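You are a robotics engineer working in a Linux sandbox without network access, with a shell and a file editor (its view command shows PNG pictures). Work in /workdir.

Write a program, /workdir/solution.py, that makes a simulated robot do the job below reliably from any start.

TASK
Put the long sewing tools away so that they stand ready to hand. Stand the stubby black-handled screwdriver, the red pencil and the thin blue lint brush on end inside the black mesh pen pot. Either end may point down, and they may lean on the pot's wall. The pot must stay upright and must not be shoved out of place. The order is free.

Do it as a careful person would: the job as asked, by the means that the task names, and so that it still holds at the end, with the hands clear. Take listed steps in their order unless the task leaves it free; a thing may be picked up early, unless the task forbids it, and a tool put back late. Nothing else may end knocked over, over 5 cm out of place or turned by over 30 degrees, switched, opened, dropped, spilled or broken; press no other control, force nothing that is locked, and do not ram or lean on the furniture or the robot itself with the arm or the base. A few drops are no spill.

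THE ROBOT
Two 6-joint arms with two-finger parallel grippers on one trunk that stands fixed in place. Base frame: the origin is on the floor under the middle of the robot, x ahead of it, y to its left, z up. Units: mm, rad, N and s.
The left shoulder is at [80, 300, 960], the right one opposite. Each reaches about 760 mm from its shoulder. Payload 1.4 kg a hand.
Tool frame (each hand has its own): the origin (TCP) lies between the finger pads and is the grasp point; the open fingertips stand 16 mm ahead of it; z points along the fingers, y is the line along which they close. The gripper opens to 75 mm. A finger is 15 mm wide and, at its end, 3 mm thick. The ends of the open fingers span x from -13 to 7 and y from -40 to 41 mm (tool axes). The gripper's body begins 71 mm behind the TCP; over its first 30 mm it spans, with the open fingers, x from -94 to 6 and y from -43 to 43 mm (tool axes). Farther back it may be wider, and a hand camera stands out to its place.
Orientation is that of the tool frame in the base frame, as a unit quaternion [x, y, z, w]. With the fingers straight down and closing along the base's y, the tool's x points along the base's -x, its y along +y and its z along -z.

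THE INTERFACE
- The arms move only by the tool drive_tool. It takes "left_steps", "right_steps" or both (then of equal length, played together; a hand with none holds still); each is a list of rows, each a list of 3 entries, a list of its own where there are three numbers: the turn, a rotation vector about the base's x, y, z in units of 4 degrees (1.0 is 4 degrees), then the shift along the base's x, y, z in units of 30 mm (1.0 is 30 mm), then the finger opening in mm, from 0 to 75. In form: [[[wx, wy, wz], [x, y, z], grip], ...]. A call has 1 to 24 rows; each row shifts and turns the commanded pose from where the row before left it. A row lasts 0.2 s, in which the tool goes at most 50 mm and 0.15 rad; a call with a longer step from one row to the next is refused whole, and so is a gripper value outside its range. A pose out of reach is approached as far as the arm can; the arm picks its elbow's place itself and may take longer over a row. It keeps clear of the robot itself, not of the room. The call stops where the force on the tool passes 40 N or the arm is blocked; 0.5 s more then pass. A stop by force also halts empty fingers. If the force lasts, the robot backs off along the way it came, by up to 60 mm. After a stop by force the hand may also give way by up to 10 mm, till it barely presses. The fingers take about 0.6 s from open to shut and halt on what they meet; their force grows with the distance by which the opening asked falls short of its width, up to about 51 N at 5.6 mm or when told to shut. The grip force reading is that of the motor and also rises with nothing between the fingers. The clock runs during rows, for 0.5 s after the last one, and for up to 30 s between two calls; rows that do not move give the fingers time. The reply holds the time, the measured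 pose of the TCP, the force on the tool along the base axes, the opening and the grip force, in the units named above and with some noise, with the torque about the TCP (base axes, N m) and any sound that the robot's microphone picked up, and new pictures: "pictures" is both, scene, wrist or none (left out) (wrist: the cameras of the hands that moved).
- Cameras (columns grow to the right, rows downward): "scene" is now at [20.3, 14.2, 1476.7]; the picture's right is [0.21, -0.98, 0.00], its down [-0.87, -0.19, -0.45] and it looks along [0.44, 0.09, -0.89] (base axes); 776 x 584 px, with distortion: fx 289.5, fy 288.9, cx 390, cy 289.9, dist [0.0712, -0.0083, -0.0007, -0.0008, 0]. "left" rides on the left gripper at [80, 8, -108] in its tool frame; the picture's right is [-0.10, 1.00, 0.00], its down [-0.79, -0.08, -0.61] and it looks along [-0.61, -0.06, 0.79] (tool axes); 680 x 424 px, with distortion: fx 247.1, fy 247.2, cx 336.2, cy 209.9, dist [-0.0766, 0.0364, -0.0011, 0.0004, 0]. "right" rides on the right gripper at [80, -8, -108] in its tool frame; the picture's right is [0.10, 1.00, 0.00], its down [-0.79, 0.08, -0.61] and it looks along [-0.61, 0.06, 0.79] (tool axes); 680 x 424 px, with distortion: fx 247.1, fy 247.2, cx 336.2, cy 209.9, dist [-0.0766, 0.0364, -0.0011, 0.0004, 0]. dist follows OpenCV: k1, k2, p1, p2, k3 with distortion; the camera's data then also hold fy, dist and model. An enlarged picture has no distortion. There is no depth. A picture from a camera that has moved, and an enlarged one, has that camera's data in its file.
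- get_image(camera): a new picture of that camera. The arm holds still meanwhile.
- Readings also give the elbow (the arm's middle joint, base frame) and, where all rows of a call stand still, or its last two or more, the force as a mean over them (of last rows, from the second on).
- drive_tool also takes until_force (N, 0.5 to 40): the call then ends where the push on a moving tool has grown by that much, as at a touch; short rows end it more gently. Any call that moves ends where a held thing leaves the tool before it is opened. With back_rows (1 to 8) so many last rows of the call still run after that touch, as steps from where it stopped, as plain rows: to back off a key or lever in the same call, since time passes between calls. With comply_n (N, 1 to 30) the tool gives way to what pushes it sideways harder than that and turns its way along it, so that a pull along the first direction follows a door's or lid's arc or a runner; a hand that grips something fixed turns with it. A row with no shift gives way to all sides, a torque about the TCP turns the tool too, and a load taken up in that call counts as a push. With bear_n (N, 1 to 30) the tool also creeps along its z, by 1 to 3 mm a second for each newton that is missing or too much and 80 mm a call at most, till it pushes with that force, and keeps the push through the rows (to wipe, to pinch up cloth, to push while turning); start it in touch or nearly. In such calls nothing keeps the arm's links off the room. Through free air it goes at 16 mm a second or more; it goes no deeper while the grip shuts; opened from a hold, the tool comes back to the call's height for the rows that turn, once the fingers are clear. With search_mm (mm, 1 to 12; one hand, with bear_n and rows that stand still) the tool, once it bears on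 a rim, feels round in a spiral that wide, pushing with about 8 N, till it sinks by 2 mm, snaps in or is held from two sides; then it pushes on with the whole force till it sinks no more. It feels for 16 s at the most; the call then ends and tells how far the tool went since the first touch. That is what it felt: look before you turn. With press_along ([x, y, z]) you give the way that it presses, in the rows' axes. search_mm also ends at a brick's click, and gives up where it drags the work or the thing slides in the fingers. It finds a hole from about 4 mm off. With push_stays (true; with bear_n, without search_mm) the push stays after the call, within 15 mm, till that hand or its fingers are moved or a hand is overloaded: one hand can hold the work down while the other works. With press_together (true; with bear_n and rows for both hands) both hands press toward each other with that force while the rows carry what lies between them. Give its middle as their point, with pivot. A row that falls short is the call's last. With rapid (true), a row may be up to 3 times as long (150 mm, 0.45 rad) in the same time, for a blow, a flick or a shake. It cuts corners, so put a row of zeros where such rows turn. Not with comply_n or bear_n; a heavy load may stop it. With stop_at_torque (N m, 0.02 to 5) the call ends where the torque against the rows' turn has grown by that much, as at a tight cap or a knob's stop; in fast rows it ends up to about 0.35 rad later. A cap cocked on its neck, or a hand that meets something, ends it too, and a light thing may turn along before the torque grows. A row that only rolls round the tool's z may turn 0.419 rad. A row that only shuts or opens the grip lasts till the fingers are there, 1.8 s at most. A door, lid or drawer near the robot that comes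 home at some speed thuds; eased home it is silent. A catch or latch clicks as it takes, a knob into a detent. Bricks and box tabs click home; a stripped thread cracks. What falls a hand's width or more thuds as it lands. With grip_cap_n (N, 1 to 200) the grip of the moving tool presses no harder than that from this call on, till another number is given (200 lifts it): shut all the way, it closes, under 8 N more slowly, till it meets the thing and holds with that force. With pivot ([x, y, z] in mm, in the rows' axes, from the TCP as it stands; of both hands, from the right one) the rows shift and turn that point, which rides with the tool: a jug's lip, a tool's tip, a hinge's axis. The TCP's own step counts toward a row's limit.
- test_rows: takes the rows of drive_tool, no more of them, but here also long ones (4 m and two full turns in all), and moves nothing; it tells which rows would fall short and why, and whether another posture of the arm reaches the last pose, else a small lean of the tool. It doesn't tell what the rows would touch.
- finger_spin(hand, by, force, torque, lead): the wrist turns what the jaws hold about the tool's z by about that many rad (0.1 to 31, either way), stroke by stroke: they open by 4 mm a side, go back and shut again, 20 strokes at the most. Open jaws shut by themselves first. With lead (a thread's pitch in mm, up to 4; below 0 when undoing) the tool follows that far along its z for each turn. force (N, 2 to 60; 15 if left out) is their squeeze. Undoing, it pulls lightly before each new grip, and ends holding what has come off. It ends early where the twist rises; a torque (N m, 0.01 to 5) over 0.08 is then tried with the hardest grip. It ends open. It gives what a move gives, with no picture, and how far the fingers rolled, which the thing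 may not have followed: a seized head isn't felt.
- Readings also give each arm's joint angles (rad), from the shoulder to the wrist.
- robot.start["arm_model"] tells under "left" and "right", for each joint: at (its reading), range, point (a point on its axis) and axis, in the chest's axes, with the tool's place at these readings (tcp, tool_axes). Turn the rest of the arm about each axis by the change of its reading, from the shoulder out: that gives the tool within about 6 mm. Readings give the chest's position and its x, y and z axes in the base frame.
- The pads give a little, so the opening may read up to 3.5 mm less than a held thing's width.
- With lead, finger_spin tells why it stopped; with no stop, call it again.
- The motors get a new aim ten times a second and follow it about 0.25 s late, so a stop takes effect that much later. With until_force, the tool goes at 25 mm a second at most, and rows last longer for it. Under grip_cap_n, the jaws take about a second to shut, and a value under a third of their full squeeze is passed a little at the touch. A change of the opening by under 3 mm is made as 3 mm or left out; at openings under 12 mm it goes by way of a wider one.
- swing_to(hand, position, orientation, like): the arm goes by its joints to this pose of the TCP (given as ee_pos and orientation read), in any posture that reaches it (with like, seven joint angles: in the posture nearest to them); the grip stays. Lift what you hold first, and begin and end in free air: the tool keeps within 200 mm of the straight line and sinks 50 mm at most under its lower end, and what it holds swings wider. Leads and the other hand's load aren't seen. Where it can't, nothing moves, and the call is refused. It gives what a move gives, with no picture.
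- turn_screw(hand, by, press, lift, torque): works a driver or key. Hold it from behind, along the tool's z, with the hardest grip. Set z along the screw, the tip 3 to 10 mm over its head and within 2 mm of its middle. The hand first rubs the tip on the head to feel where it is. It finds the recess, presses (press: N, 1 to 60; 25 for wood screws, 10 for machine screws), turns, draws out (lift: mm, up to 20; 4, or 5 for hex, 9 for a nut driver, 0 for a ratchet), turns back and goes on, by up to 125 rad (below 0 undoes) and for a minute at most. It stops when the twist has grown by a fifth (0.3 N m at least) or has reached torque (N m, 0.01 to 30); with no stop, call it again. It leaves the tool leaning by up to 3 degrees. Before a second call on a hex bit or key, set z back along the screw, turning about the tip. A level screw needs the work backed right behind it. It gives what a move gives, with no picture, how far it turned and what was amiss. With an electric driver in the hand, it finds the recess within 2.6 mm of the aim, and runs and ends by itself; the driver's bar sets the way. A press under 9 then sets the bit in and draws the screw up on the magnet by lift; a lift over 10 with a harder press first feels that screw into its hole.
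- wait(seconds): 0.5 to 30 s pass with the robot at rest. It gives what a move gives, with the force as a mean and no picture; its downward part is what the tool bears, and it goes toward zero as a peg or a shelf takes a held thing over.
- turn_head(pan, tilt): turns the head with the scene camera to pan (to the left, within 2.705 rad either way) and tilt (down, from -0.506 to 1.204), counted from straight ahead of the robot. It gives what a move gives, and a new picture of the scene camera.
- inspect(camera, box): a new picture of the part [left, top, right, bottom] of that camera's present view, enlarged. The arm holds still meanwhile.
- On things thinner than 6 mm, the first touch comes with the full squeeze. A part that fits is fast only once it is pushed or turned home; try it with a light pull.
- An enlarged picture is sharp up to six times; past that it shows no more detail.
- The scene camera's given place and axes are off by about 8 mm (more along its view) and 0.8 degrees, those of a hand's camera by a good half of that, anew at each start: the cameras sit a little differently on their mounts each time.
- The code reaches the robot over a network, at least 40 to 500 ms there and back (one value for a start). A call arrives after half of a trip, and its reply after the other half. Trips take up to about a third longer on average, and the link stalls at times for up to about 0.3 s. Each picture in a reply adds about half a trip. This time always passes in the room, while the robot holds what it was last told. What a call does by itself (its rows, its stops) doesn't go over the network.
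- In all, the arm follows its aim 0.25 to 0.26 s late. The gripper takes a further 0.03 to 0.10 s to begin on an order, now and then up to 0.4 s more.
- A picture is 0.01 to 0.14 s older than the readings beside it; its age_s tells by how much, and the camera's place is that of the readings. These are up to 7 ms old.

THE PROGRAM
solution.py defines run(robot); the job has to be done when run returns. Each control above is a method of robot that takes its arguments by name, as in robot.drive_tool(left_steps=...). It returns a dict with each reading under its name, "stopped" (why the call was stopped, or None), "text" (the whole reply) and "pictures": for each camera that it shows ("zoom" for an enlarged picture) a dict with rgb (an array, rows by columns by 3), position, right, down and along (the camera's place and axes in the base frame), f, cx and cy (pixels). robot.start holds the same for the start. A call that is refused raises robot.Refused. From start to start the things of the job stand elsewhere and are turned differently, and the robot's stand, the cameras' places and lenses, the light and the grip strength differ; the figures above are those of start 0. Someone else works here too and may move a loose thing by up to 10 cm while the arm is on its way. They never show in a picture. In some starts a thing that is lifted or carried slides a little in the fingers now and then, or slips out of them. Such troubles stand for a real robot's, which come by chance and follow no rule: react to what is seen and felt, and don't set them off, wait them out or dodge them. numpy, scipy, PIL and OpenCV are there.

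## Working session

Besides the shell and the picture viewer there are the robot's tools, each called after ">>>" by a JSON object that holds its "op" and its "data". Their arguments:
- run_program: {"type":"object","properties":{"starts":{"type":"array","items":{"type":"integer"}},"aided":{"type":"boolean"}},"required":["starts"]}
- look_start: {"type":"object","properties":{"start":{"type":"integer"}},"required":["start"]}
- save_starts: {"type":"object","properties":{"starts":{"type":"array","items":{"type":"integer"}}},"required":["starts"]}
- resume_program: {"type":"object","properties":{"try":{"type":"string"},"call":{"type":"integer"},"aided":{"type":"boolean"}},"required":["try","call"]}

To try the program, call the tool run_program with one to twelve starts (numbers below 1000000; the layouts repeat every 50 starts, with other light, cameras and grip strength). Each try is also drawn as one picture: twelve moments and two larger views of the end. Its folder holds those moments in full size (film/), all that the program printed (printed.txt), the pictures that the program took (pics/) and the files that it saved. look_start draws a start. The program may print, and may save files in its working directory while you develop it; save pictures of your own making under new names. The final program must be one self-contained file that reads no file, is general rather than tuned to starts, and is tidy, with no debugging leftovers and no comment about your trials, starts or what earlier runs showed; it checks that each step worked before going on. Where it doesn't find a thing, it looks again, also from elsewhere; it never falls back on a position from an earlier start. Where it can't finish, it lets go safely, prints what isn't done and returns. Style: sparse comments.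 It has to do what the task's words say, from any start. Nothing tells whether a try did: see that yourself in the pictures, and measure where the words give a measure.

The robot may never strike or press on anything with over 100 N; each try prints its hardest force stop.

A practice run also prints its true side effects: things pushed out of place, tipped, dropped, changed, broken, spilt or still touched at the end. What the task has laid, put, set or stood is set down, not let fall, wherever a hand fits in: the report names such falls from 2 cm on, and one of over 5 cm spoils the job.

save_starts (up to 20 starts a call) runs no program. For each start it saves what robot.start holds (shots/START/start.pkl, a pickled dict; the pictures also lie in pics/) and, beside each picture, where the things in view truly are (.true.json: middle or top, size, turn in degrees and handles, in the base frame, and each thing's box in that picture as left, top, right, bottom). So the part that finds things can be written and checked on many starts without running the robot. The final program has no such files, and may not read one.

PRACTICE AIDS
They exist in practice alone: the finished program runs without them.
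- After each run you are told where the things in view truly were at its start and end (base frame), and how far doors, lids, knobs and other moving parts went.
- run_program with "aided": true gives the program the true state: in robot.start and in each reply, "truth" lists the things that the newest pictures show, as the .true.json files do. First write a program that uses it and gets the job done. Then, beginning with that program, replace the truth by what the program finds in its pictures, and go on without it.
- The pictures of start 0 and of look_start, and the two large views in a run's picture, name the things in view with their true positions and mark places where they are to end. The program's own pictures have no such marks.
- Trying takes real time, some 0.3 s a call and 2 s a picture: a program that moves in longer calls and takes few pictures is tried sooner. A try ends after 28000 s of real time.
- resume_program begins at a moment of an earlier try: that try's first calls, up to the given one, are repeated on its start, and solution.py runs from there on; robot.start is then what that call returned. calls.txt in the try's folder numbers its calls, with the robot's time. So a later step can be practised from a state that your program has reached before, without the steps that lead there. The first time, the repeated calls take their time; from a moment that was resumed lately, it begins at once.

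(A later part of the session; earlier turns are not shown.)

```bash
cd /workdir && cat src/c_plan.py
```

```text
# ---------------------------------------------------------------- planning

HOVER = 56.0      # of the fingertips over the table
OVER_POT = 112.0  # of a tool's lower end over the pot's floor


def placed(balls, pose):
    return np.column_stack([pose.place(balls[:, :3]), balls[:, 3]])


def gap_between(these, those):
    if not len(these) or not len(those):
        return np.inf
    return (norm(these[:, None, :3] - those[:, :3]) - these[:, 3:] - those[:, 3]).min()


def gap_to_pot(balls, foot):
    return (np.maximum(norm(balls[:, :2] - foot[:2]) - POT_OUTER, balls[:, 2] - POT_RIM) - balls[:, 3]).min()


def gap_to_table(balls):
    return (balls[:, 2] - balls[:, 3]).min() - TABLE


@dataclass
class Scene:
    """What the head has seen."""
    views: list
    foot: np.ndarray     # of the pot
    standing: dict       # tool: its rod, counted from the pot's foot
    lying: dict = field(default_factory=dict)   # tool: its rod
    scores: dict = field(default_factory=dict)  # of the lying tools' fits

    def shift(self, by):
        self.foot = self.foot + by
        self.lying = {tool: rod.shifted(by) for tool, rod in self.lying.items()}
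        for view in self.views:
            view.camera = view.camera.shifted(by)

    def is_bare(self, points):
        found = np.array([view.sample(points * (X + Y) + TABLE * Z) for view in self.views])
        seen = found[..., SEEN] > 0.99
        return seen.any(0) & ~(seen & (found[..., :SEEN].max(-1) > -0.15)).any(0)

    def edge(self):
        """The x at which the table begins."""
        rows = np.arange(280, 520, 4)
        bare = self.is_bare(grid(rows, span(300, 20), [0])).reshape(len(rows), -1).mean(1)
        return rows[np.argmax(np.minimum.accumulate(bare[::-1])[::-1] > 0.3)]

    def contents(self):
        return np.vstack([np.empty((0, 4))] + [tool.balls(rod.shifted(self.foot)) for tool, rod in self.standing.items()])

    def others(self, but):
        return np.vstack([np.empty((0, 4))] + [tool.balls(rod) for tool, rod in self.lying.items() if tool is not but])

    def pot_gap(self, balls):
        return min(gap_to_pot(balls, self.foot), gap_between(balls, self.contents()))

    def gap(self, balls, but):
        """How clear the balls stay of the pot and, with a lesser demand, of the lying tools."""
        return min(self.pot_gap(balls), gap_between(balls, self.others(but)) + 10)


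@dataclass
class Grasp:
    side: str
    tool: Tool
    station: float
    way: int      # 1: the hand's x points to the tool's working end
    pitch: float
    lean: float = 0.0

    @property
    def opening(self):
        return (54.0 if self.tool.fat else 28.0) + 20 * abs(self.lean)

    @property
    def tip(self):
        """The point between the fingertips that goes under the tool's axis; it is nearer to the lower finger."""
        return np.array([np.interp(self.pitch, [-0.2, 0.2], [FINGER_FRONT, FINGER_HEEL]),
                         (10 if self.tool.fat else 26) * self.lean, FINGER_END])

    def pose(self, rod):
        R = hand_axes(bearing(self.way * rod.d), self.pitch, self.lean)
        height = TABLE + (self.opening / 2 - abs(self.tip[1])) * abs(np.sin(self.lean))
        return Pose(rod.at(self.station) * (X + Y) + height * Z - R @ self.tip, R)

    def held(self):
        along = np.array([np.cos(self.pitch), 0, np.sin(self.pitch)])
        crossing = self.tip * (X + Z) + min(self.tool.axis_height, 13) * np.cross(Y, along)
        return Rod(crossing - self.station * self.way * along, self.way * along)

    def level(self):
        return replace(self, lean=0.0)

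    def room(self, rod):
        pose = self.pose(rod)
        return joint_room(self.side, pose, pose.shifted(HOVER * Z))

    def gap(self, rod, scene):
        return scene.gap(placed(hand_balls(self.opening), self.pose(rod)), self.tool)


def pot_grasps(tool, sides, pitches, leans=(0,)):
    """Grasps from which the tool can go straight into the pot."""
    return [Grasp(side, tool, station, 1 if station < 0 else -1, pitch * DEG, lean * DEG)
            for pitch, lean, station, side in itertools.product(pitches, leans, tool.holds, sides)]


def plan_pot_grasp(tool, scene, sides, failed):
    def worth(grasp):
        return (min(grasp.room(rod), 0.3) + grasp.pitch - 1.5 * abs(grasp.lean) + min(grasp.gap(rod, scene), 50) / 200
                - 0.2 * failed.count(grasp))

    rod = scene.lying[tool]
    grasps = pot_grasps(tool, sides, tool.pitches, (0, -8, 8, -16, 16) if tool.fat else (0, -7, 7))
    return max((grasp for grasp in grasps if grasp.room(rod) > 0.09 and grasp.gap(rod, scene) > 18
                and failed.count(grasp) < 2), key=worth, default=None)


def free_lies(tool, scene, sides):
    """Poses on the bare table from which the tool is easy to take for the pot, the nearest first."""
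    rod = scene.lying[tool]
    rows = grid(np.arange(340, 620, 20), span(380, 20), np.arange(0, 360, 15) * DEG)
    centres, axes = np.column_stack([rows[:, :2], np.full(len(rows), TABLE + tool.axis_height)]), heading(rows[:, 2])
    along, aside = grid(span(tool.half + 25, 15), span(45, 15)).T
    free = scene.is_bare(centres[:, None] + along[:, None] * axes[:, None]
                         + aside[:, None] * np.cross(Z, axes)[:, None]).all(1)
    effort = (norm(centres - rod.c) + 40 * np.abs(wrap(rows[:, 2] - bearing(rod.d)))
              + 1.5 * np.maximum(scene.edge() + 110 - rows[:, 0], 0))
    grasps = pot_grasps(tool, sides, tool.pitches[:1])
    for i in np.flatnonzero(free)[np.argsort(effort[free])]:
        lie = Rod(centres[i], axes[i])
        if any(grasp.room(lie) > 0.24 and grasp.gap(lie, scene) > 50 for grasp in grasps) \
                and scene.gap(tool.balls(lie), tool) > 50:
            yield lie


def plan_lie(grasp, lies, scene):
    level = grasp.level()
    return next((lie for lie in lies if level.room(lie) > 0.1 and level.gap(lie, scene) > 40), None)


def plan_shift(tool, scene, sides, failed):
    """A grasp that reaches the tool where it lies, and a handier place for it."""
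    def awkward(grasp):
        return (abs(grasp.lean) * (1.4 if tool.fat else 2) + 0.4 * abs(grasp.pitch - 0.1)
                + abs(grasp.station - tool.handles[0]) / 250 - np.interp(grasp.room(rod), [0, 0.06, 0.16], [0, 0.3, 0.43])
                - min(grasp.gap(rod, scene), 25) / 25 + 0.2 * failed.count(grasp))

    rod = scene.lying[tool]
    grasps = [Grasp(side, tool, station, way, pitch * DEG, lean * DEG) for side, station, way, pitch, lean
              in itertools.product(SIDES, tool.handles, (1, -1), range(-36, 25, 6), range(-36, 37, 4))]
    grasps = [grasp for grasp in grasps if grasp.room(rod) > 0.02 and grasp.gap(rod, scene) > 4]
    lies = list(itertools.islice(free_lies(tool, scene, sides), 300))
    plans = ((grasp, plan_lie(grasp, lies, scene)) for grasp in sorted(grasps, key=awkward))
    return next((plan for plan in plans if plan[1]), (None, None))


@dataclass
class Entry:
    """How a held tool goes into the pot."""
    R: np.ndarray
    end: np.ndarray     # the lower end, in the tool frame
    spot: np.ndarray    # where that end meets the floor, from the pot's foot
    down: np.ndarray    # the way in

    def aim(self, foot, height):
        """Where the lower end is while it is that high over the pot's floor."""
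        return foot + self.spot + height * self.down / self.down[2]

    def pose(self, foot, height):
        return Pose(self.aim(foot, height) - self.R @ self.end, self.R)

    def room(self, side, foot):
        return joint_room(side, self.pose(foot, 0), self.pose(foot, OVER_POT + 8))


def pointing(yaw, slant):
    """The hand with its fingers that far from straight down, toward yaw, and its camera below."""
    return hand_axes(yaw + np.pi, -slant)


def viewpoint(side, yaw, end, foot):
    """A pose short of the pot, with the tool above its contents, from which the hand's camera sees the rim."""
    R = pointing(yaw, 42 * DEG)
    height = POT_RIM + 45 - (R @ end)[2]
    near = Pose(foot * (X + Y) + height * Z - 0.8 * (height - POT_RIM - 50) * heading(yaw), R)
    poses = (near.shifted(back * unit((arm_root(side) - foot) * (X + Y))) for back in range(0, 160, 20))
    return next((pose for pose in poses if joint_room(side, pose) > 0.1), near)


def entries(tool, held, yaw):
    """Ways in at the pot's middle, the best first; the screwdriver leans so that the fingers clear the rim."""
    way, end = lower_end(tool, held)
    upright = np.arccos(way * held.d[2])
    floor = (POT_FLOOR - TABLE) * Z
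    if not tool.fat:
        tilts = [pointing(yaw, min(upright - lean * DEG, 76 * DEG)) for lean in (0, 7, 14)]
        return [Entry(R, end, floor, way * R @ held.d) for R in tilts]
    tilts = [pointing(yaw, upright - lean * DEG) for lean in (8, 4, 12, 0, 16)]
    return [Entry(R, end, floor + 10 * heading(yaw) - R @ (held.at(-33 * way) - end) * (X + Y), -Z) for R in tilts]


def plan_heading(side, tool, held, scene, least):
    """Where the fingers should point at the pot, with the head's view of it left free; None if out of reach."""
    foot, eye, edge = scene.foot, scene.views[0].camera.p, scene.edge()

    def worth(yaw):
        view = viewpoint(side, yaw, lower_end(tool, held)[1], foot)
        rooms = np.array([entry.room(side, foot) for entry in entries(tool, held, yaw)])
        if min(rooms.max(), joint_room(side, view)) < least:
            return -np.inf
        ease = (2 * np.minimum(rooms, 0.2) - 0.06 * np.arange(len(rooms)))[rooms >= least].max()
        aside = -outward(side) * wrap(yaw - bearing(foot - eye))
        return ease - 0.6 * abs(aside - 65 * DEG) - max(edge + 70 - view.place(held.c)[0], 0) / 150

    yaw = max(-outward(side) * np.arange(0, 121, 5) * DEG, key=worth)
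    return yaw if worth(yaw) > -np.inf else None


def plan_entry(side, tool, held, yaw, scene, avoid=()):
    """The lean and the spot on the floor that keep the tool and the hand clearest of pot and contents."""
    ways = entries(tool, held, yaw)
    rooms = [entry.room(side, scene.foot) for entry in ways]
    ways = [entry for entry, room in zip(ways, rooms) if room >= min(max(rooms), 0.08)]
    if tool.fat:
        return ways[0]
    contents, hand = scene.contents(), hand_balls(20)

    def worth(entry):
        line = entry.aim(scene.foot, np.arange(0, 125, 6.0)[:, None])
        wall = (POT_INNER - 4 - norm(line[:17, :2] - scene.foot[:2]) + np.linspace(8, 0, 17)).min()
        balls = placed(hand, entry.pose(scene.foot, 0))
        return 0.25 * wall + min(wall, gap_between(np.column_stack([line, np.full(len(line), 4)]), contents) + 3,
                                gap_between(balls, contents) + 8, gap_to_table(balls) - 10,
                                *(norm(line[14] - scene.foot - point) for point in avoid))

    shifts = grid(span(28, 4), span(28, 4), [0])
    return max((Entry(way.R, way.end, way.spot + shift, way.down) for way in ways for shift in shifts[norm(shifts) <= 28]),
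               key=worth)
```

```bash
cd /workdir && cat src/d_arm.py; cat dev/hook.py
```

```text
# ---------------------------------------------------------------- moving

GRIP_FORCE = 25


class Setback(Exception):
    """A step went wrong; the job goes on from a fresh look."""


class Arm:
    def __init__(self, robot, side):
        self.robot, self.side = robot, side
        self._read(robot.start)
        self.command, self.grip = self.pose, 75.0
        camera = camera_of(robot.start["pictures"][side])
        self.lens = Pose(self.pose.local(camera.p), self.pose.R.T @ camera.R)
        self.mount, self.mount_score = np.zeros(3), 0.3
        self.grasp = self.tool = self.held = None

    def _read(self, reply):
        self.pose = Pose(np.array(reply[f"{self.side}_ee_pos"], float),
                         Rotation.from_quat(reply[f"{self.side}_orientation"]).as_matrix())
        self.opening = reply[f"{self.side}_width"]
        self.borne = reply[f"{self.side}_ft_force"][2]

    def balls(self):
        hand = hand_balls(self.opening)
        return np.vstack([hand, self.tool.balls(self.held)]) if self.tool else hand

    def is_holding(self):
        return self.tool is not None and (24 < self.opening < 40 if self.tool.fat else 1.0 < self.opening < 12)

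    def follow(self, poses):
        for first in range(0, len(poses), 24):
            part = [self.command] + poses[first:first + 24]
            rows = [[(rotvec(b.R @ a.R.T) / (4 * DEG)).tolist(), ((b.p - a.p) / 30).tolist(), float(self.grip)]
                    for a, b in zip(part, part[1:])]
            reply = self.robot.drive_tool(**{f"{self.side}_steps": rows}, grip_cap_n=GRIP_FORCE)
            self._read(reply)
            self.command = self.pose if reply["stopped"] else part[-1]
            if self.tool and not self.is_holding():
                name, self.tool = self.tool.name, None
                raise Setback(f"the {name} left the fingers")
            if reply["stopped"]:
                raise Setback(reply["stopped"])

        self.grip = opening
        self.follow([self.command] * 2)

    def line(self, goal, step=12.0):
        start = self.command
        rotation = rotvec(goal.R @ start.R.T)
        count = int(max(norm(goal.p - start.p) / step, norm(rotation) / 0.06)) + 1
        self.follow([Pose(start.p + share * (goal.p - start.p), turn(share * rotation) @ start.R)
                     for share in np.arange(1, count + 1) / count])

    def shift(self, by, step=12.0):
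        self.line(self.command.shifted(by), step)

    def travel(self, goal, scene=None):
        """Goes by the joints, arching as high as it takes to clear the table and the pot."""
        start, stop = inverse(self.side, self.command), inverse(self.side, goal)
        balls = self.balls()

        def path(arch, shares):
            joints = start + shares[:, None] * (stop - start)
            joints[:, 1] -= arch * np.sin(np.pi / 2 * np.minimum(4 * np.minimum(shares, 1 - shares), 1))
            return [forward(self.side, q) for q in joints]

        def gap(pose):
            there = placed(balls, pose)
            return min(gap_to_table(there) - 10, scene.gap(there, self.tool) if scene else np.inf)

        def shortfall(arch):
            shares = np.linspace(0, 1, 31)
            gaps = np.array([gap(pose) for pose in path(arch, shares)])
            wanted = np.minimum(40, np.minimum(gaps[0] + 120 * shares, gaps[-1] + 120 * (1 - shares)) - 4)
            return max((wanted - gaps).max(), 0) + arch

        arch = min(np.arange(0, 0.9, 0.1), key=shortfall)
        fine = np.linspace(0, 1, 121)
        poses = path(arch, fine)
        rows = np.cumsum([0] + [max(norm(b.p - a.p) / 28, norm(rotvec(b.R @ a.R.T)) / 0.1, np.abs(stop - start).max() / 11)
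                                for a, b in zip(poses, poses[1:])])
        count = int(rows[-1]) + 3
        pace = np.minimum(np.minimum(np.arange(1, count + 1), np.arange(count, 0, -1)), 3) / 3
        done = np.cumsum(pace) / pace.sum() * rows[-1]
        self.follow(path(arch, np.interp(done, rows, fine)))

    def reach(self, goal, point, tolerance=2.0, tries=5):
        """Moves straight until the readings show that point of the hand at its goal."""
        for attempt in range(tries):
            error = goal.place(point) - self.pose.place(point)
            rotation = rotvec(goal.R @ self.pose.R.T) * (attempt < 2)
            if norm(error) < tolerance and norm(rotation) < 2 * DEG:
                return
            self.line(self.command.turned(turn(rotation), self.command.place(point)).shifted(error))

    def lower(self, point, aim, height, step=4.0):
        """Brings the point down along aim(z) to that height; True if something bears the hand before."""
        stalled = 0.0
        while stalled < (7 if self.borne > 2.5 else 15):
            here = self.pose.place(point)
            if here[2] < height + 1:
                return False
            drop = min(step, max(here[2] - height, 3))
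            drift = (aim(here[2]) - here) * (X + Y) * (0.6 if stalled < 3 else 0)
            self.shift(aim(here[2] - drop) - aim(here[2]) + np.clip(drift, -3, 3))
            sunk = here[2] - self.pose.place(point)[2]
            stalled = stalled + drop - max(sunk, 0) if sunk < 0.4 * drop else 0.0
        return True

    def touch_down(self, point, goal):
        """Lowers the hand from above its goal until the table bears it; False if it doesn't."""
        place = goal.place(point)
        self.reach(goal.shifted(38 * Z), point, 3.0, 3)
        self.shift(-14 * Z)
        return self.lower(point, lambda z: place * (X + Y) + z * Z, place[2] - 25)

    def lift(self, height, step=12.0):
        """Goes up, and toward the shoulder as far as the arm is overstretched."""
        inward = unit((arm_root(self.side) - self.command.p) * (X + Y))
        goals = [self.command.shifted(height * Z + back * inward) for back in range(0, 41, 5)]
        self.line(max(goals, key=lambda goal: min(joint_room(self.side, goal), 0)), step)

    def let_go(self, opening):
        self.tool = None
        self.set_grip(opening)
        self.lift(70)

    def fingertip_level(self):
        return self.pose.place(np.vstack(finger_points(self.opening, [FINGER_END])))[:, 2].min()

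    def look(self, distance, calibrate=False):
        view = View(self.robot.get_image(camera=self.side)["pictures"][self.side], distance)
        view.camera = Pose(self.pose.place(self.lens.p), self.pose.R @ self.lens.R)
        if calibrate:
            mount, score = fit_mount(view, self.pose, self.opening)
            if score > self.mount_score:
                self.mount, self.mount_score = mount, score
        view.camera = view.camera.shifted(self.pose.R @ self.mount)
        view.hide_hand(self.pose, self.opening)
        return view

    def parking(self):
        return Pose(np.array([230.0, 470.0 * outward(self.side), 1000.0]),
                    hand_axes(np.pi + 40 * DEG * outward(self.side), -10 * DEG))
import pickle as _pk, traceback as _tb
np.set_printoptions(precision=1, suppress=True)
_T, _V, _L, _S = [], [], [], {'n': 0, 'depth': 0, 'truth': {}, 't': 0}
_NAME = {'screwdriver': 'stubby screwdriver', 'lint brush': 'lint brush', 'pencil': 'pencil'}
def _say(*a): _T.append(f"[{_S['n']}] " + ' '.join(f'{x:.2f}' if isinstance(x, float) else str(x) for x in a))
class _Robot:
    def __init__(s, r): s._r = r; s.Refused = r.Refused; s.start = r.start; s._note('start', {}, r.start)
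    def _note(s, n, k, r):
        for t in r.get('truth') or []: _S['truth'][t['name']] = t
        _L.append((_S['n'], n, k, {a: b for a, b in r.items() if a not in ('pictures',)}))
        if r.get('stopped'): _say('STOPPED', r['stopped'][:150])
        for line in r.get('text', '').split('\n'):
            if 'sound' in line or 'thud' in line or 'heard' in line: _say('SOUND', line)
    def __getattr__(s, n):
        def f(**k):
            _S['n'] += 1; r = getattr(s._r, n)(**k); s._note(n, k, r); return r
        return f
_vi = View.__init__
def _vinit(s, picture, distance):
    _vi(s, picture, distance); s.id = len(_V); s.pic = picture; s.distance = distance; s.im = picture['rgb'][..., ::-1].copy(); s.n = _S['n']; s.truth = dict(_S['truth']); _V.append(s)
View.__init__ = _vinit
def _poly(v, pts, col): cv2.polylines(v.im, [np.round(np.clip(v.project(pts), -3000, 3000) * 8).astype(np.int32)], False, col, 1, cv2.LINE_AA, 3)
def _rod(v, tool, rod, col=(0, 255, 0)):
    s, r = np.array(tool.profile).T; a = unit(np.cross(rod.d, rod.c - v.camera.p))
    _poly(v, np.vstack([rod.at(s) + r[:, None] * a, (rod.at(s) - r[:, None] * a)[::-1], rod.at(s[:1]) + r[0] * a]), col)
def _pot(v, f):
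    for h, r in ((98, 40.5), (0, 40.5)): _poly(v, f + h * Z + r * heading(np.arange(41) * 9 * DEG), (0, 255, 255))
def _tr(name):
    t = _S['truth'].get(name); return f"true {t['centre']} yaw {t['yaw']} tilt {t['tilt']}" if t else ''
def _wrap(name, after):
    f = globals()[name]
    def g(*a, **k):
        _S['depth'] += 1
        try: r = f(*a, **k)
        finally: _S['depth'] -= 1
        if _S['depth'] == 0: after(r, *a)
        return r
    globals()[name] = g
def _rodfit(name):
    def after(r, v, tool, *a):
        if r[0] is None:
            if v.pic.get('dist') is not None or name == 'find_standing': _say(name, f'v{v.id}', tool.name, None, float(r[1]))
            return
        extra = ''
        if name in ('fit_slide', 'fit_hanging', 'fit_lying'):
            _rod(v, tool, a[0], (255, 0, 255)); extra = f'moved {r[0].c - a[0].c} {rotvec(Rotation.align_vectors(r[0].d[None], a[0].d[None])[0].as_matrix()) / DEG}'
        _rod(v, tool, r[0]); _say(name, f'v{v.id}', tool.name, r[0].c, f'yaw {bearing(r[0].d) / DEG:.0f} tilt {np.arccos(abs(r[0].d[2])) / DEG:.0f} score {r[1]:.1f} q', *map(float, tool_quality(v, tool, r[0])), extra, _tr(_NAME[tool.name]) if name in ('find_standing', 'find_lying') else '')
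    return after
for _n in ('find_lying', 'fit_lying', 'find_standing'): _wrap(_n, _rodfit(_n))
def _carried(r, v, tool, held, hand):
    a, b = held.carried(hand), r[0].carried(hand.shifted(r[1])); v.im[..., 2] = np.maximum(v.im[..., 2], (v.maps[..., 0] + .5) * 160)
    _rod(v, tool, a, (255, 0, 255)); _rod(v, tool, b); e = lower_end(tool, held)[0] * tool.half
    _say('carried', f'v{v.id}', 'score', float(r[2]), 'offset', r[1][:2], 'slide', float((r[0].c - held.c) @ held.d), 'pivot', float(np.cross(held.d, r[0].d)[1] / DEG), 'tip moved', b.at(e) - a.at(e), _tr(_NAME[tool.name]), 'mine', b.c)
    v.args = (tool.name, held.c, held.d, hand.p, hand.R)
_wrap('fit_carried', _carried)
View.__deepcopy__ = lambda s, m: (lambda c: (c.__dict__.update(s.__dict__), setattr(c, 'maps', s.maps.copy()), c)[-1])(object.__new__(View))
_wrap('find_pot', lambda r, v, *a: (_pot(v, r[0]), r[1] > .36 and len(a[0]) > 9000 and v.pic.get('dist') is None or _say('find_pot', f'v{v.id}', r[0], float(r[1]))))
_wrap('fit_mount', lambda r, v, *a: _say('mount', f'v{v.id}', r[0], float(r[1])))
def _g(g): return g and f'{g.side} s{g.station} w{g.way} p{g.pitch / DEG:.0f} l{g.lean / DEG:.0f}'
_wrap('plan_pot_grasp', lambda r, *a: r and _say('POT GRASP', a[0].name, _g(r), 'room', float(r.room(a[1].lying[a[0]])), 'gap', float(r.gap(a[1].lying[a[0]], a[1]))))
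_wrap('plan_shift', lambda r, *a: _say('SHIFT', a[0].name, _g(r[0]), r[1] and (r[1].c[:2].tolist(), round(bearing(r[1].d) / DEG), round(r[0].room(a[1].lying[a[0]]), 2), round(r[0].gap(a[1].lying[a[0]], a[1])))))
_wrap('plan_entry', lambda r, *a: _say('entry yaw', round(a[3] / DEG), 'slant', round(np.arccos(-r.R[2, 2]) / DEG), 'spot', r.spot, 'end', r.end, 'down', r.down))
def _meth(cls, name, after):
    f = getattr(cls, name)
    def g(s, *a, **k):
        r = f(s, *a, **k); after(r, s, *a); return r
    setattr(cls, name, g)
_meth(Arm, 'lower', lambda r, s, p, aim, h, *a: _say('lower', r, 'at', s.pose.place(p), 'off', (s.pose.place(p) - aim(s.pose.place(p)[2]))[:2], 'to', float(h), 'tips', float(s.fingertip_level()), 'F', s.borne))
_meth(Arm, 'reach', lambda r, s, g, p, *a: norm(g.place(p) - s.pose.place(p)) > 2.5 and _say('reach err', s.pose.place(p) - g.place(p)))
_meth(Arm, 'set_grip', lambda r, s, o: _say('grip', float(o), '->', s.opening))
_meth(Job, 'line_up', lambda r, s, arm, *a: _say('line_up bias', r[1] - s.scene.foot, 'w', arm.opening))
_meth(Job, 'pick', lambda r, s, arm, g: _say('picked', arm.held.c, round(np.arctan2(arm.held.d[2], arm.held.d[0]) / DEG), 'plan', g.held().c, 'offset', s.offset[:2], 'w', arm.opening))
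_si = Setback.__init__
Setback.__init__ = lambda s, m: (_si(s, m), _say('SETBACK', m))[0]
_run = run
def run(robot):
    try: _run(_Robot(robot))
    except Exception: _say(_tb.format_exc()); print(_tb.format_exc()[-400:])
    finally:
        open('trace.txt', 'w').write('\n'.join(_T) + '\n')
        for v in _V:
            e = cv2.Canny((v.maps[..., 3] * 255).astype(np.uint8), 50, 100); v.im[e > 0] = (255, 200, 0)
            cv2.imwrite(f'v{v.id:02d}.jpg', v.im, [cv2.IMWRITE_JPEG_QUALITY, 88])
        _pk.dump({'calls': _L, 'views': [dict(n=v.n, args=getattr(v, 'args', None), distance=v.distance, camera=(v.camera.p, v.camera.R), truth=v.truth, pic={**v.pic, 'rgb': cv2.imencode('.png', v.pic['rgb'])[1]}) for v in _V]}, open('log.pkl', 'wb'))
```

```bash
cd /workdir && cat src/e_job.py
```

```text
# ---------------------------------------------------------------- the job

class Job:
    def __init__(self, robot):
        self.robot = robot
        self.arms = {side: Arm(robot, side) for side in SIDES}
        self.head = self.scene = None
        self.offset = np.zeros(3)  # from the head's positions to the arms'
        self.sighting = None       # by a hand, of a tool that may have been moved
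        self.inserted = {}         # tool: which end went down
        self.failed = []           # grasps that did not work

    # ------------------------------------------------------------ looking

    def aim_head(self, pan=0.0, tilt=0.95):
        self.head = View(self.robot.turn_head(pan=pan, tilt=tilt)["pictures"]["scene"], 850)

    def zoom(self, points):
        """An enlarged view that takes in the points."""
        pixels = self.head.project(points - self.offset)
        middle, size = (pixels.min(0) + pixels.max(0)) / 2, self.head.size
        half = size / 2 * np.clip((np.ptp(pixels, axis=0) / size).max(), 1 / 8, 1)
        middle = np.clip(middle, half, size - half)
        box = [int(round(v)) for v in (*(middle - half), *(middle + half))]
        picture = self.robot.inspect(camera="scene", box=box)["pictures"]["zoom"]
        view = View(picture, norm(points.mean(0) - self.head.camera.p))
        view.camera = view.camera.shifted(self.offset)
        return view

    def watch_pot(self, around, reach):
        """Finds the pot again within reach of that place; the view, and how far the pot has moved."""
        corners = np.array([-1, 1]) * (reach + 50)
        view = self.zoom(np.vstack([around + grid(corners, corners, [0, 100]), around + 210 * Z]))
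        foot, score = find_pot(view, table_spots(around, reach, reach, 4, TABLE))
        if score < 0.22:
            raise Setback("the pot is not to be seen")
        moved, self.scene.foot = norm(foot - self.scene.foot), foot
        return view, moved

    def find_contents(self, view, foot):
        view = copy.deepcopy(view)
        hide_rim(view, foot)
        for tool, way in self.inserted.items():
            rod, _ = find_standing(view, tool, way, foot)
            if rod is not None:
                self.scene.standing[tool] = rod.shifted(-foot)

    def survey(self, far=760, wide=450):
        """Looks over the table for the pot, the tools and the free room."""
        views = [self.zoom(grid([290, far], [-60 * sign, wide * sign], [TABLE, POT_RIM])) for sign in (1, -1)]
        region = [(far + 290) / 2, 0], (far - 290) / 2, wide
        foot, score = max((find_pot(view, table_spots(*region, 5, TABLE)) for view in views), key=lambda f: f[1])
        if score < 0.22:
            raise Setback("the pot is not to be seen")
        scene = self.scene = Scene(views, foot, self.scene.standing if self.scene else {})
        if self.inserted:
            self.find_contents(self.watch_pot(foot, 12)[0], scene.foot)
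        for view in views:
            self.find_tools(view, scene.foot, region)
        if self.sighting:
            (tool, expected, seen), self.sighting = self.sighting, None
            if tool in scene.lying and norm(scene.lying[tool].c - expected.c) < 5:
                self.trust(tool, seen)

    def trust(self, tool, seen):
        """Shifts all that the head sees so that it agrees with a hand's sighting of a tool."""
        by = (seen.at(tool.rest) - self.scene.lying[tool].at(tool.rest)) * (X + Y)
        self.offset = self.offset + by
        self.scene.shift(by)
        self.scene.lying[tool] = tool.resting(seen)

    def find_tools(self, view, foot, region):
        """Notes the tools that lie on the table in this view."""
        scene = self.scene
        hide_pot(view, foot)
        for tool, rod in scene.standing.items():
            view.hide_tool(tool, rod.shifted(foot))
        for tool in TOOLS:
            rod, score = find_lying(view, tool, table_spots(*region, 3, TABLE + tool.axis_height), (0, 2 * np.pi))
            if score > scene.scores.get(tool, 0.3 * tool.half):
                scene.lying[tool], scene.scores[tool] = rod.shifted((scene.foot - foot) * (X + Y)), score
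                scene.standing.pop(tool, None)
                self.inserted.pop(tool, None)

    def search(self, tool):
        """Looks for a missing tool over more of the table, then with each hand's camera from beside the pot."""
        self.aim_head(tilt=0.85)
        self.survey(900, 620)
        for arm in self.arms.values():
            if tool in self.scene.lying or tool in self.scene.standing:
                return
            arm.grip = 60.0
            arm.travel(viewpoint(arm.side, -outward(arm.side) * 60 * DEG, 190 * Z, self.scene.foot), self.scene)
            view = arm.look(300)
            foot, score = find_pot(view, self.scene.foot + grid(span(44, 4), span(44, 4), span(20, 4)))
            if score > 0.13:
                self.find_contents(view, foot)
                self.find_tools(view, foot, (foot, 300, 400))
            self.park(arm)

    # ------------------------------------------------------------ on the table

    def park(self, arm):
        if norm(arm.pose.p - arm.parking().p) > 25:
            arm.travel(arm.parking(), self.scene)

    def spot_from_above(self, arm, grasp):
        """Hovers over a lying tool and corrects the scene by what the hand's camera shows."""
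        tool, rod = grasp.tool, self.scene.lying[grasp.tool]
        gap = grasp.gap(rod, self.scene)
        hover = grasp.pose(rod).shifted(HOVER * Z)
        away = max(40 - gap, 0) * unit((hover.place(-60 * (X + Z)) - self.scene.foot) * (X + Y))
        arm.grip = 60.0
        arm.travel(max((hover.shifted(away), hover.shifted(away / 2), hover),
                       key=lambda pose: joint_room(arm.side, pose) > 0), self.scene)
        view = arm.look(200, calibrate=True)
        spots = table_spots(rod.c, 46, 46, 2, TABLE + tool.axis_height)
        seen, _ = find_lying(view, tool, spots, bearing(rod.d) + np.array([-20, 21]) * DEG, 0.04)
        if seen is None:
            raise Setback(f"the {tool.name} is not where it was")
        if norm((seen.at(tool.rest) - rod.at(tool.rest))[:2]) > np.clip(gap - 8, 14, 24):
            self.sighting = tool, rod, seen
            raise Setback(f"the {tool.name} may have been moved")
        self.trust(tool, seen)

    def straddle(self, arm, grasp):
        """Sets the open fingers on the table on both sides of the tool; returns its pose as seen from there."""
        tool, rod = grasp.tool, self.scene.lying[grasp.tool]
        arm.grip = grasp.opening
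        for _ in range(4):
            goal = grasp.pose(rod)
            if joint_room(arm.side, goal) < -0.025:
                raise Setback(f"the {tool.name} is out of this hand's reach")
            if not arm.touch_down(grasp.tip, goal):
                raise Setback("the fingers did not find the table")
            view = arm.look(150)
            rod, _ = fit_lying(view, tool, tool.resting(rod, arm.fingertip_level()))
            if not is_plain(view, tool, rod, 0.3):
                raise Setback(f"the {tool.name} is not between the fingers")
            error = (rod.at(grasp.station) - arm.pose.place(grasp.tip)) * (X + Y)
            along, across = abs(error @ rod.d), abs(error @ np.cross(Z, rod.d))
            if along < (4.5 if tool.fat else 7) and across < 7 - (0 if tool.fat else 9 * abs(grasp.lean)):
                break
        return rod

    def pick(self, arm, grasp):
        """Takes the tool under the hand and lifts it a little."""
        tool = grasp.tool
        rod = self.straddle(arm, grasp)
        if abs(grasp.lean) > 10 * DEG:  # the lower finger stays where it is while the other one closes
            arm.grip = 0.0
            arm.shift(np.sign(grasp.lean) * (grasp.opening / 2 - tool.axis_height) * arm.pose.R[:, 1], 3.0)
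        elif tool.fat:
            arm.shift(17 * Z)
        arm.set_grip(0.0)
        held = rod.within(arm.pose)
        arm.grasp, arm.tool, arm.held = grasp, tool, Rod(held.c * (X + Z), unit(held.d * (X + Z)))
        arm.lift(60, 9.0)

    def lay(self, arm, lie):
        """Sets the held tool down on the table."""
        grasp = arm.grasp.level()
        goal = grasp.pose(lie)
        arm.travel(goal.shifted(HOVER * Z), self.scene)
        arm.touch_down(grasp.tip, goal)
        arm.let_go(grasp.opening)

    # ------------------------------------------------------------ at the pot

    def sight_pot(self, arm, foot, reach):
        """The pot's foot as the arm's readings have it, from the hand's camera; None if it is not seen."""
        view = arm.look(norm(foot + 95 * Z - arm.pose.place(arm.lens.p)))
        view.hide_tool(arm.tool, arm.held.carried(arm.pose), 1.0)
        found, score = find_pot(view, foot + grid(span(reach, 4), span(reach, 4), span(min(reach, 20), 4)))
        return found if score > 0.13 else None

    def line_up(self, arm, blocked):
        """Brings the held tool over the pot; returns its way in and the pot's foot in the arm's readings."""
        tool, scene = arm.tool, self.scene
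        for _ in range(4):
            around = scene.foot
            yaw = plan_heading(arm.side, tool, arm.held, scene, 0.0)
            if yaw is None:
                raise Setback("the pot is out of this hand's reach")
            arm.travel(viewpoint(arm.side, yaw, lower_end(tool, arm.held)[1], around), scene)
            before, moved = self.watch_pot(around, 112)
            if moved > 4:
                self.find_contents(before, scene.foot)
            if moved > 20:
                continue
            foot = self.sight_pot(arm, scene.foot, 44)
            if foot is None:
                raise Setback("the hand does not see the pot")
            entry = plan_entry(arm.side, tool, arm.held, yaw, scene, blocked)
            arm.line(entry.pose(foot, OVER_POT + (28 if entry.room(arm.side, foot + 20 * Z) > 0 else 12)), 15.0)
            arm.reach(entry.pose(foot, OVER_POT), entry.end, 3.0, 2)
            view, moved = self.watch_pot(around, 112)
            if moved < 4:
                view.show_change(before)
                held, offset, score = fit_carried(view, tool, arm.held, arm.pose.shifted(scene.foot - foot))
                if score > 4:
                    arm.held, foot = held, foot - offset
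                return plan_entry(arm.side, tool, arm.held, yaw, scene, blocked), foot
        raise Setback("the pot does not stay in its place")

    def insert(self, arm):
        """Stands the held tool in the pot."""
        tool, blocked = arm.tool, []

        def descend(height, step):
            floor = foot[2] + entry.spot[2]
            return arm.lower(entry.end, lambda z: entry.aim(foot, z - floor), floor + height, step)

        for _ in range(4):
            entry, foot = self.line_up(arm, blocked)
            arm.reach(entry.pose(foot, OVER_POT), entry.end, 2.0, 4)
            borne = descend(62, 8.0)
            if tool.fat and not borne:
                nearer = self.sight_pot(arm, foot, 12)
                foot = foot if nearer is None else nearer
            if not borne and not descend(16, 7.0):
                descend(0 if tool.fat else -6, 4.0)
            height = arm.pose.place(entry.end)[2] - entry.aim(foot, 0)[2]
            if height < 16:
                self.inserted[tool] = lower_end(tool, arm.held)[0]
                arm.let_go(arm.opening + (8 if tool.fat else 14))
                return
            blocked.append(entry.aim(0 * foot, 84))
            arm.shift(entry.aim(foot, OVER_POT + 40) - entry.aim(foot, height))
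        raise Setback(f"the {tool.name} does not go down into the pot")

    # ------------------------------------------------------------ the whole

    def reaching_sides(self, tool):
        """The arms that get the tool into the pot with ease, or else at all."""
        held = pot_grasps(tool, SIDES, tool.pitches)[0].held()
        choices = ([side for side in SIDES if plan_heading(side, tool, held, self.scene, least) is not None]
                   for least in (0.1, 0.05, 0.0))
        return next((sides for sides in choices if sides), [])

    def advance(self, tool):
        """Puts the tool into the pot, or first to where it is easier to take."""
        for _ in range(3):
            task = tool, self.scene, self.reaching_sides(tool), self.failed
            grasp, lie = plan_pot_grasp(*task), None
            if grasp is None:
                grasp, lie = plan_shift(*task)
            if grasp is None:
                raise Setback(f"no hand reaches the {tool.name} and the pot")
            arm = self.arms[grasp.side]
            self.park(next(other for other in self.arms.values() if other is not arm))
            self.failed.append(grasp)
            self.spot_from_above(arm, grasp)
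            if grasp.room(self.scene.lying[tool]) > 0.015 and grasp.gap(self.scene.lying[tool], self.scene) > 3:
                break
        self.pick(arm, grasp)
        if lie is None:
            self.insert(arm)
        else:
            self.lay(arm, plan_lie(grasp, free_lies(tool, self.scene, task[2]), self.scene) or lie)
        self.failed.clear()

    def clear_hands(self):
        """Sets down whatever is still held and parks both arms."""
        for arm in self.arms.values():
            if arm.tool:
                balls = placed(arm.balls(), arm.pose)
                if self.scene.pot_gap(balls) < 10:
                    arm.lift(max(POT_RIM + 40 - balls[:, 2].min(), 0))
                lies = free_lies(arm.tool, self.scene, self.reaching_sides(arm.tool) or SIDES)
                self.lay(arm, plan_lie(arm.grasp, lies, self.scene) or self.scene.lying[arm.tool])
            elif self.scene and (arm.fingertip_level() < TABLE + 36
                                 or self.scene.pot_gap(placed(arm.balls(), arm.pose)) < 10):
                arm.let_go(max(arm.opening, 20))
            self.park(arm)

    def work(self):
        """Returns the tools that are not seen to stand in the pot."""
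        tries = Counter()
        for _ in range(45):
            try:
                self.clear_hands()
                if self.head is None:
                    self.aim_head()
                self.survey()
                tool = next((tool for tool in TOOLS if tool not in self.scene.standing and tries[tool] < 12), None)
                if tool is None:
                    break
                tries[tool] += 1
                if tool not in self.scene.lying:
                    tries[tool] += 5
                    self.search(tool)
                if tool in self.scene.lying:
                    self.advance(tool)
            except (Setback, self.robot.Refused) as setback:
                print(f"Trying again: {setback}")
        return [tool for tool in TOOLS if not self.scene or tool not in self.scene.standing]


def run(robot):
    left_over = Job(robot).work()
    for tool in left_over:
        print(f"Not done: the {tool.name} is not seen to stand in the pot.")
    if not left_over:
        print("All three tools stand in the pot.")
```

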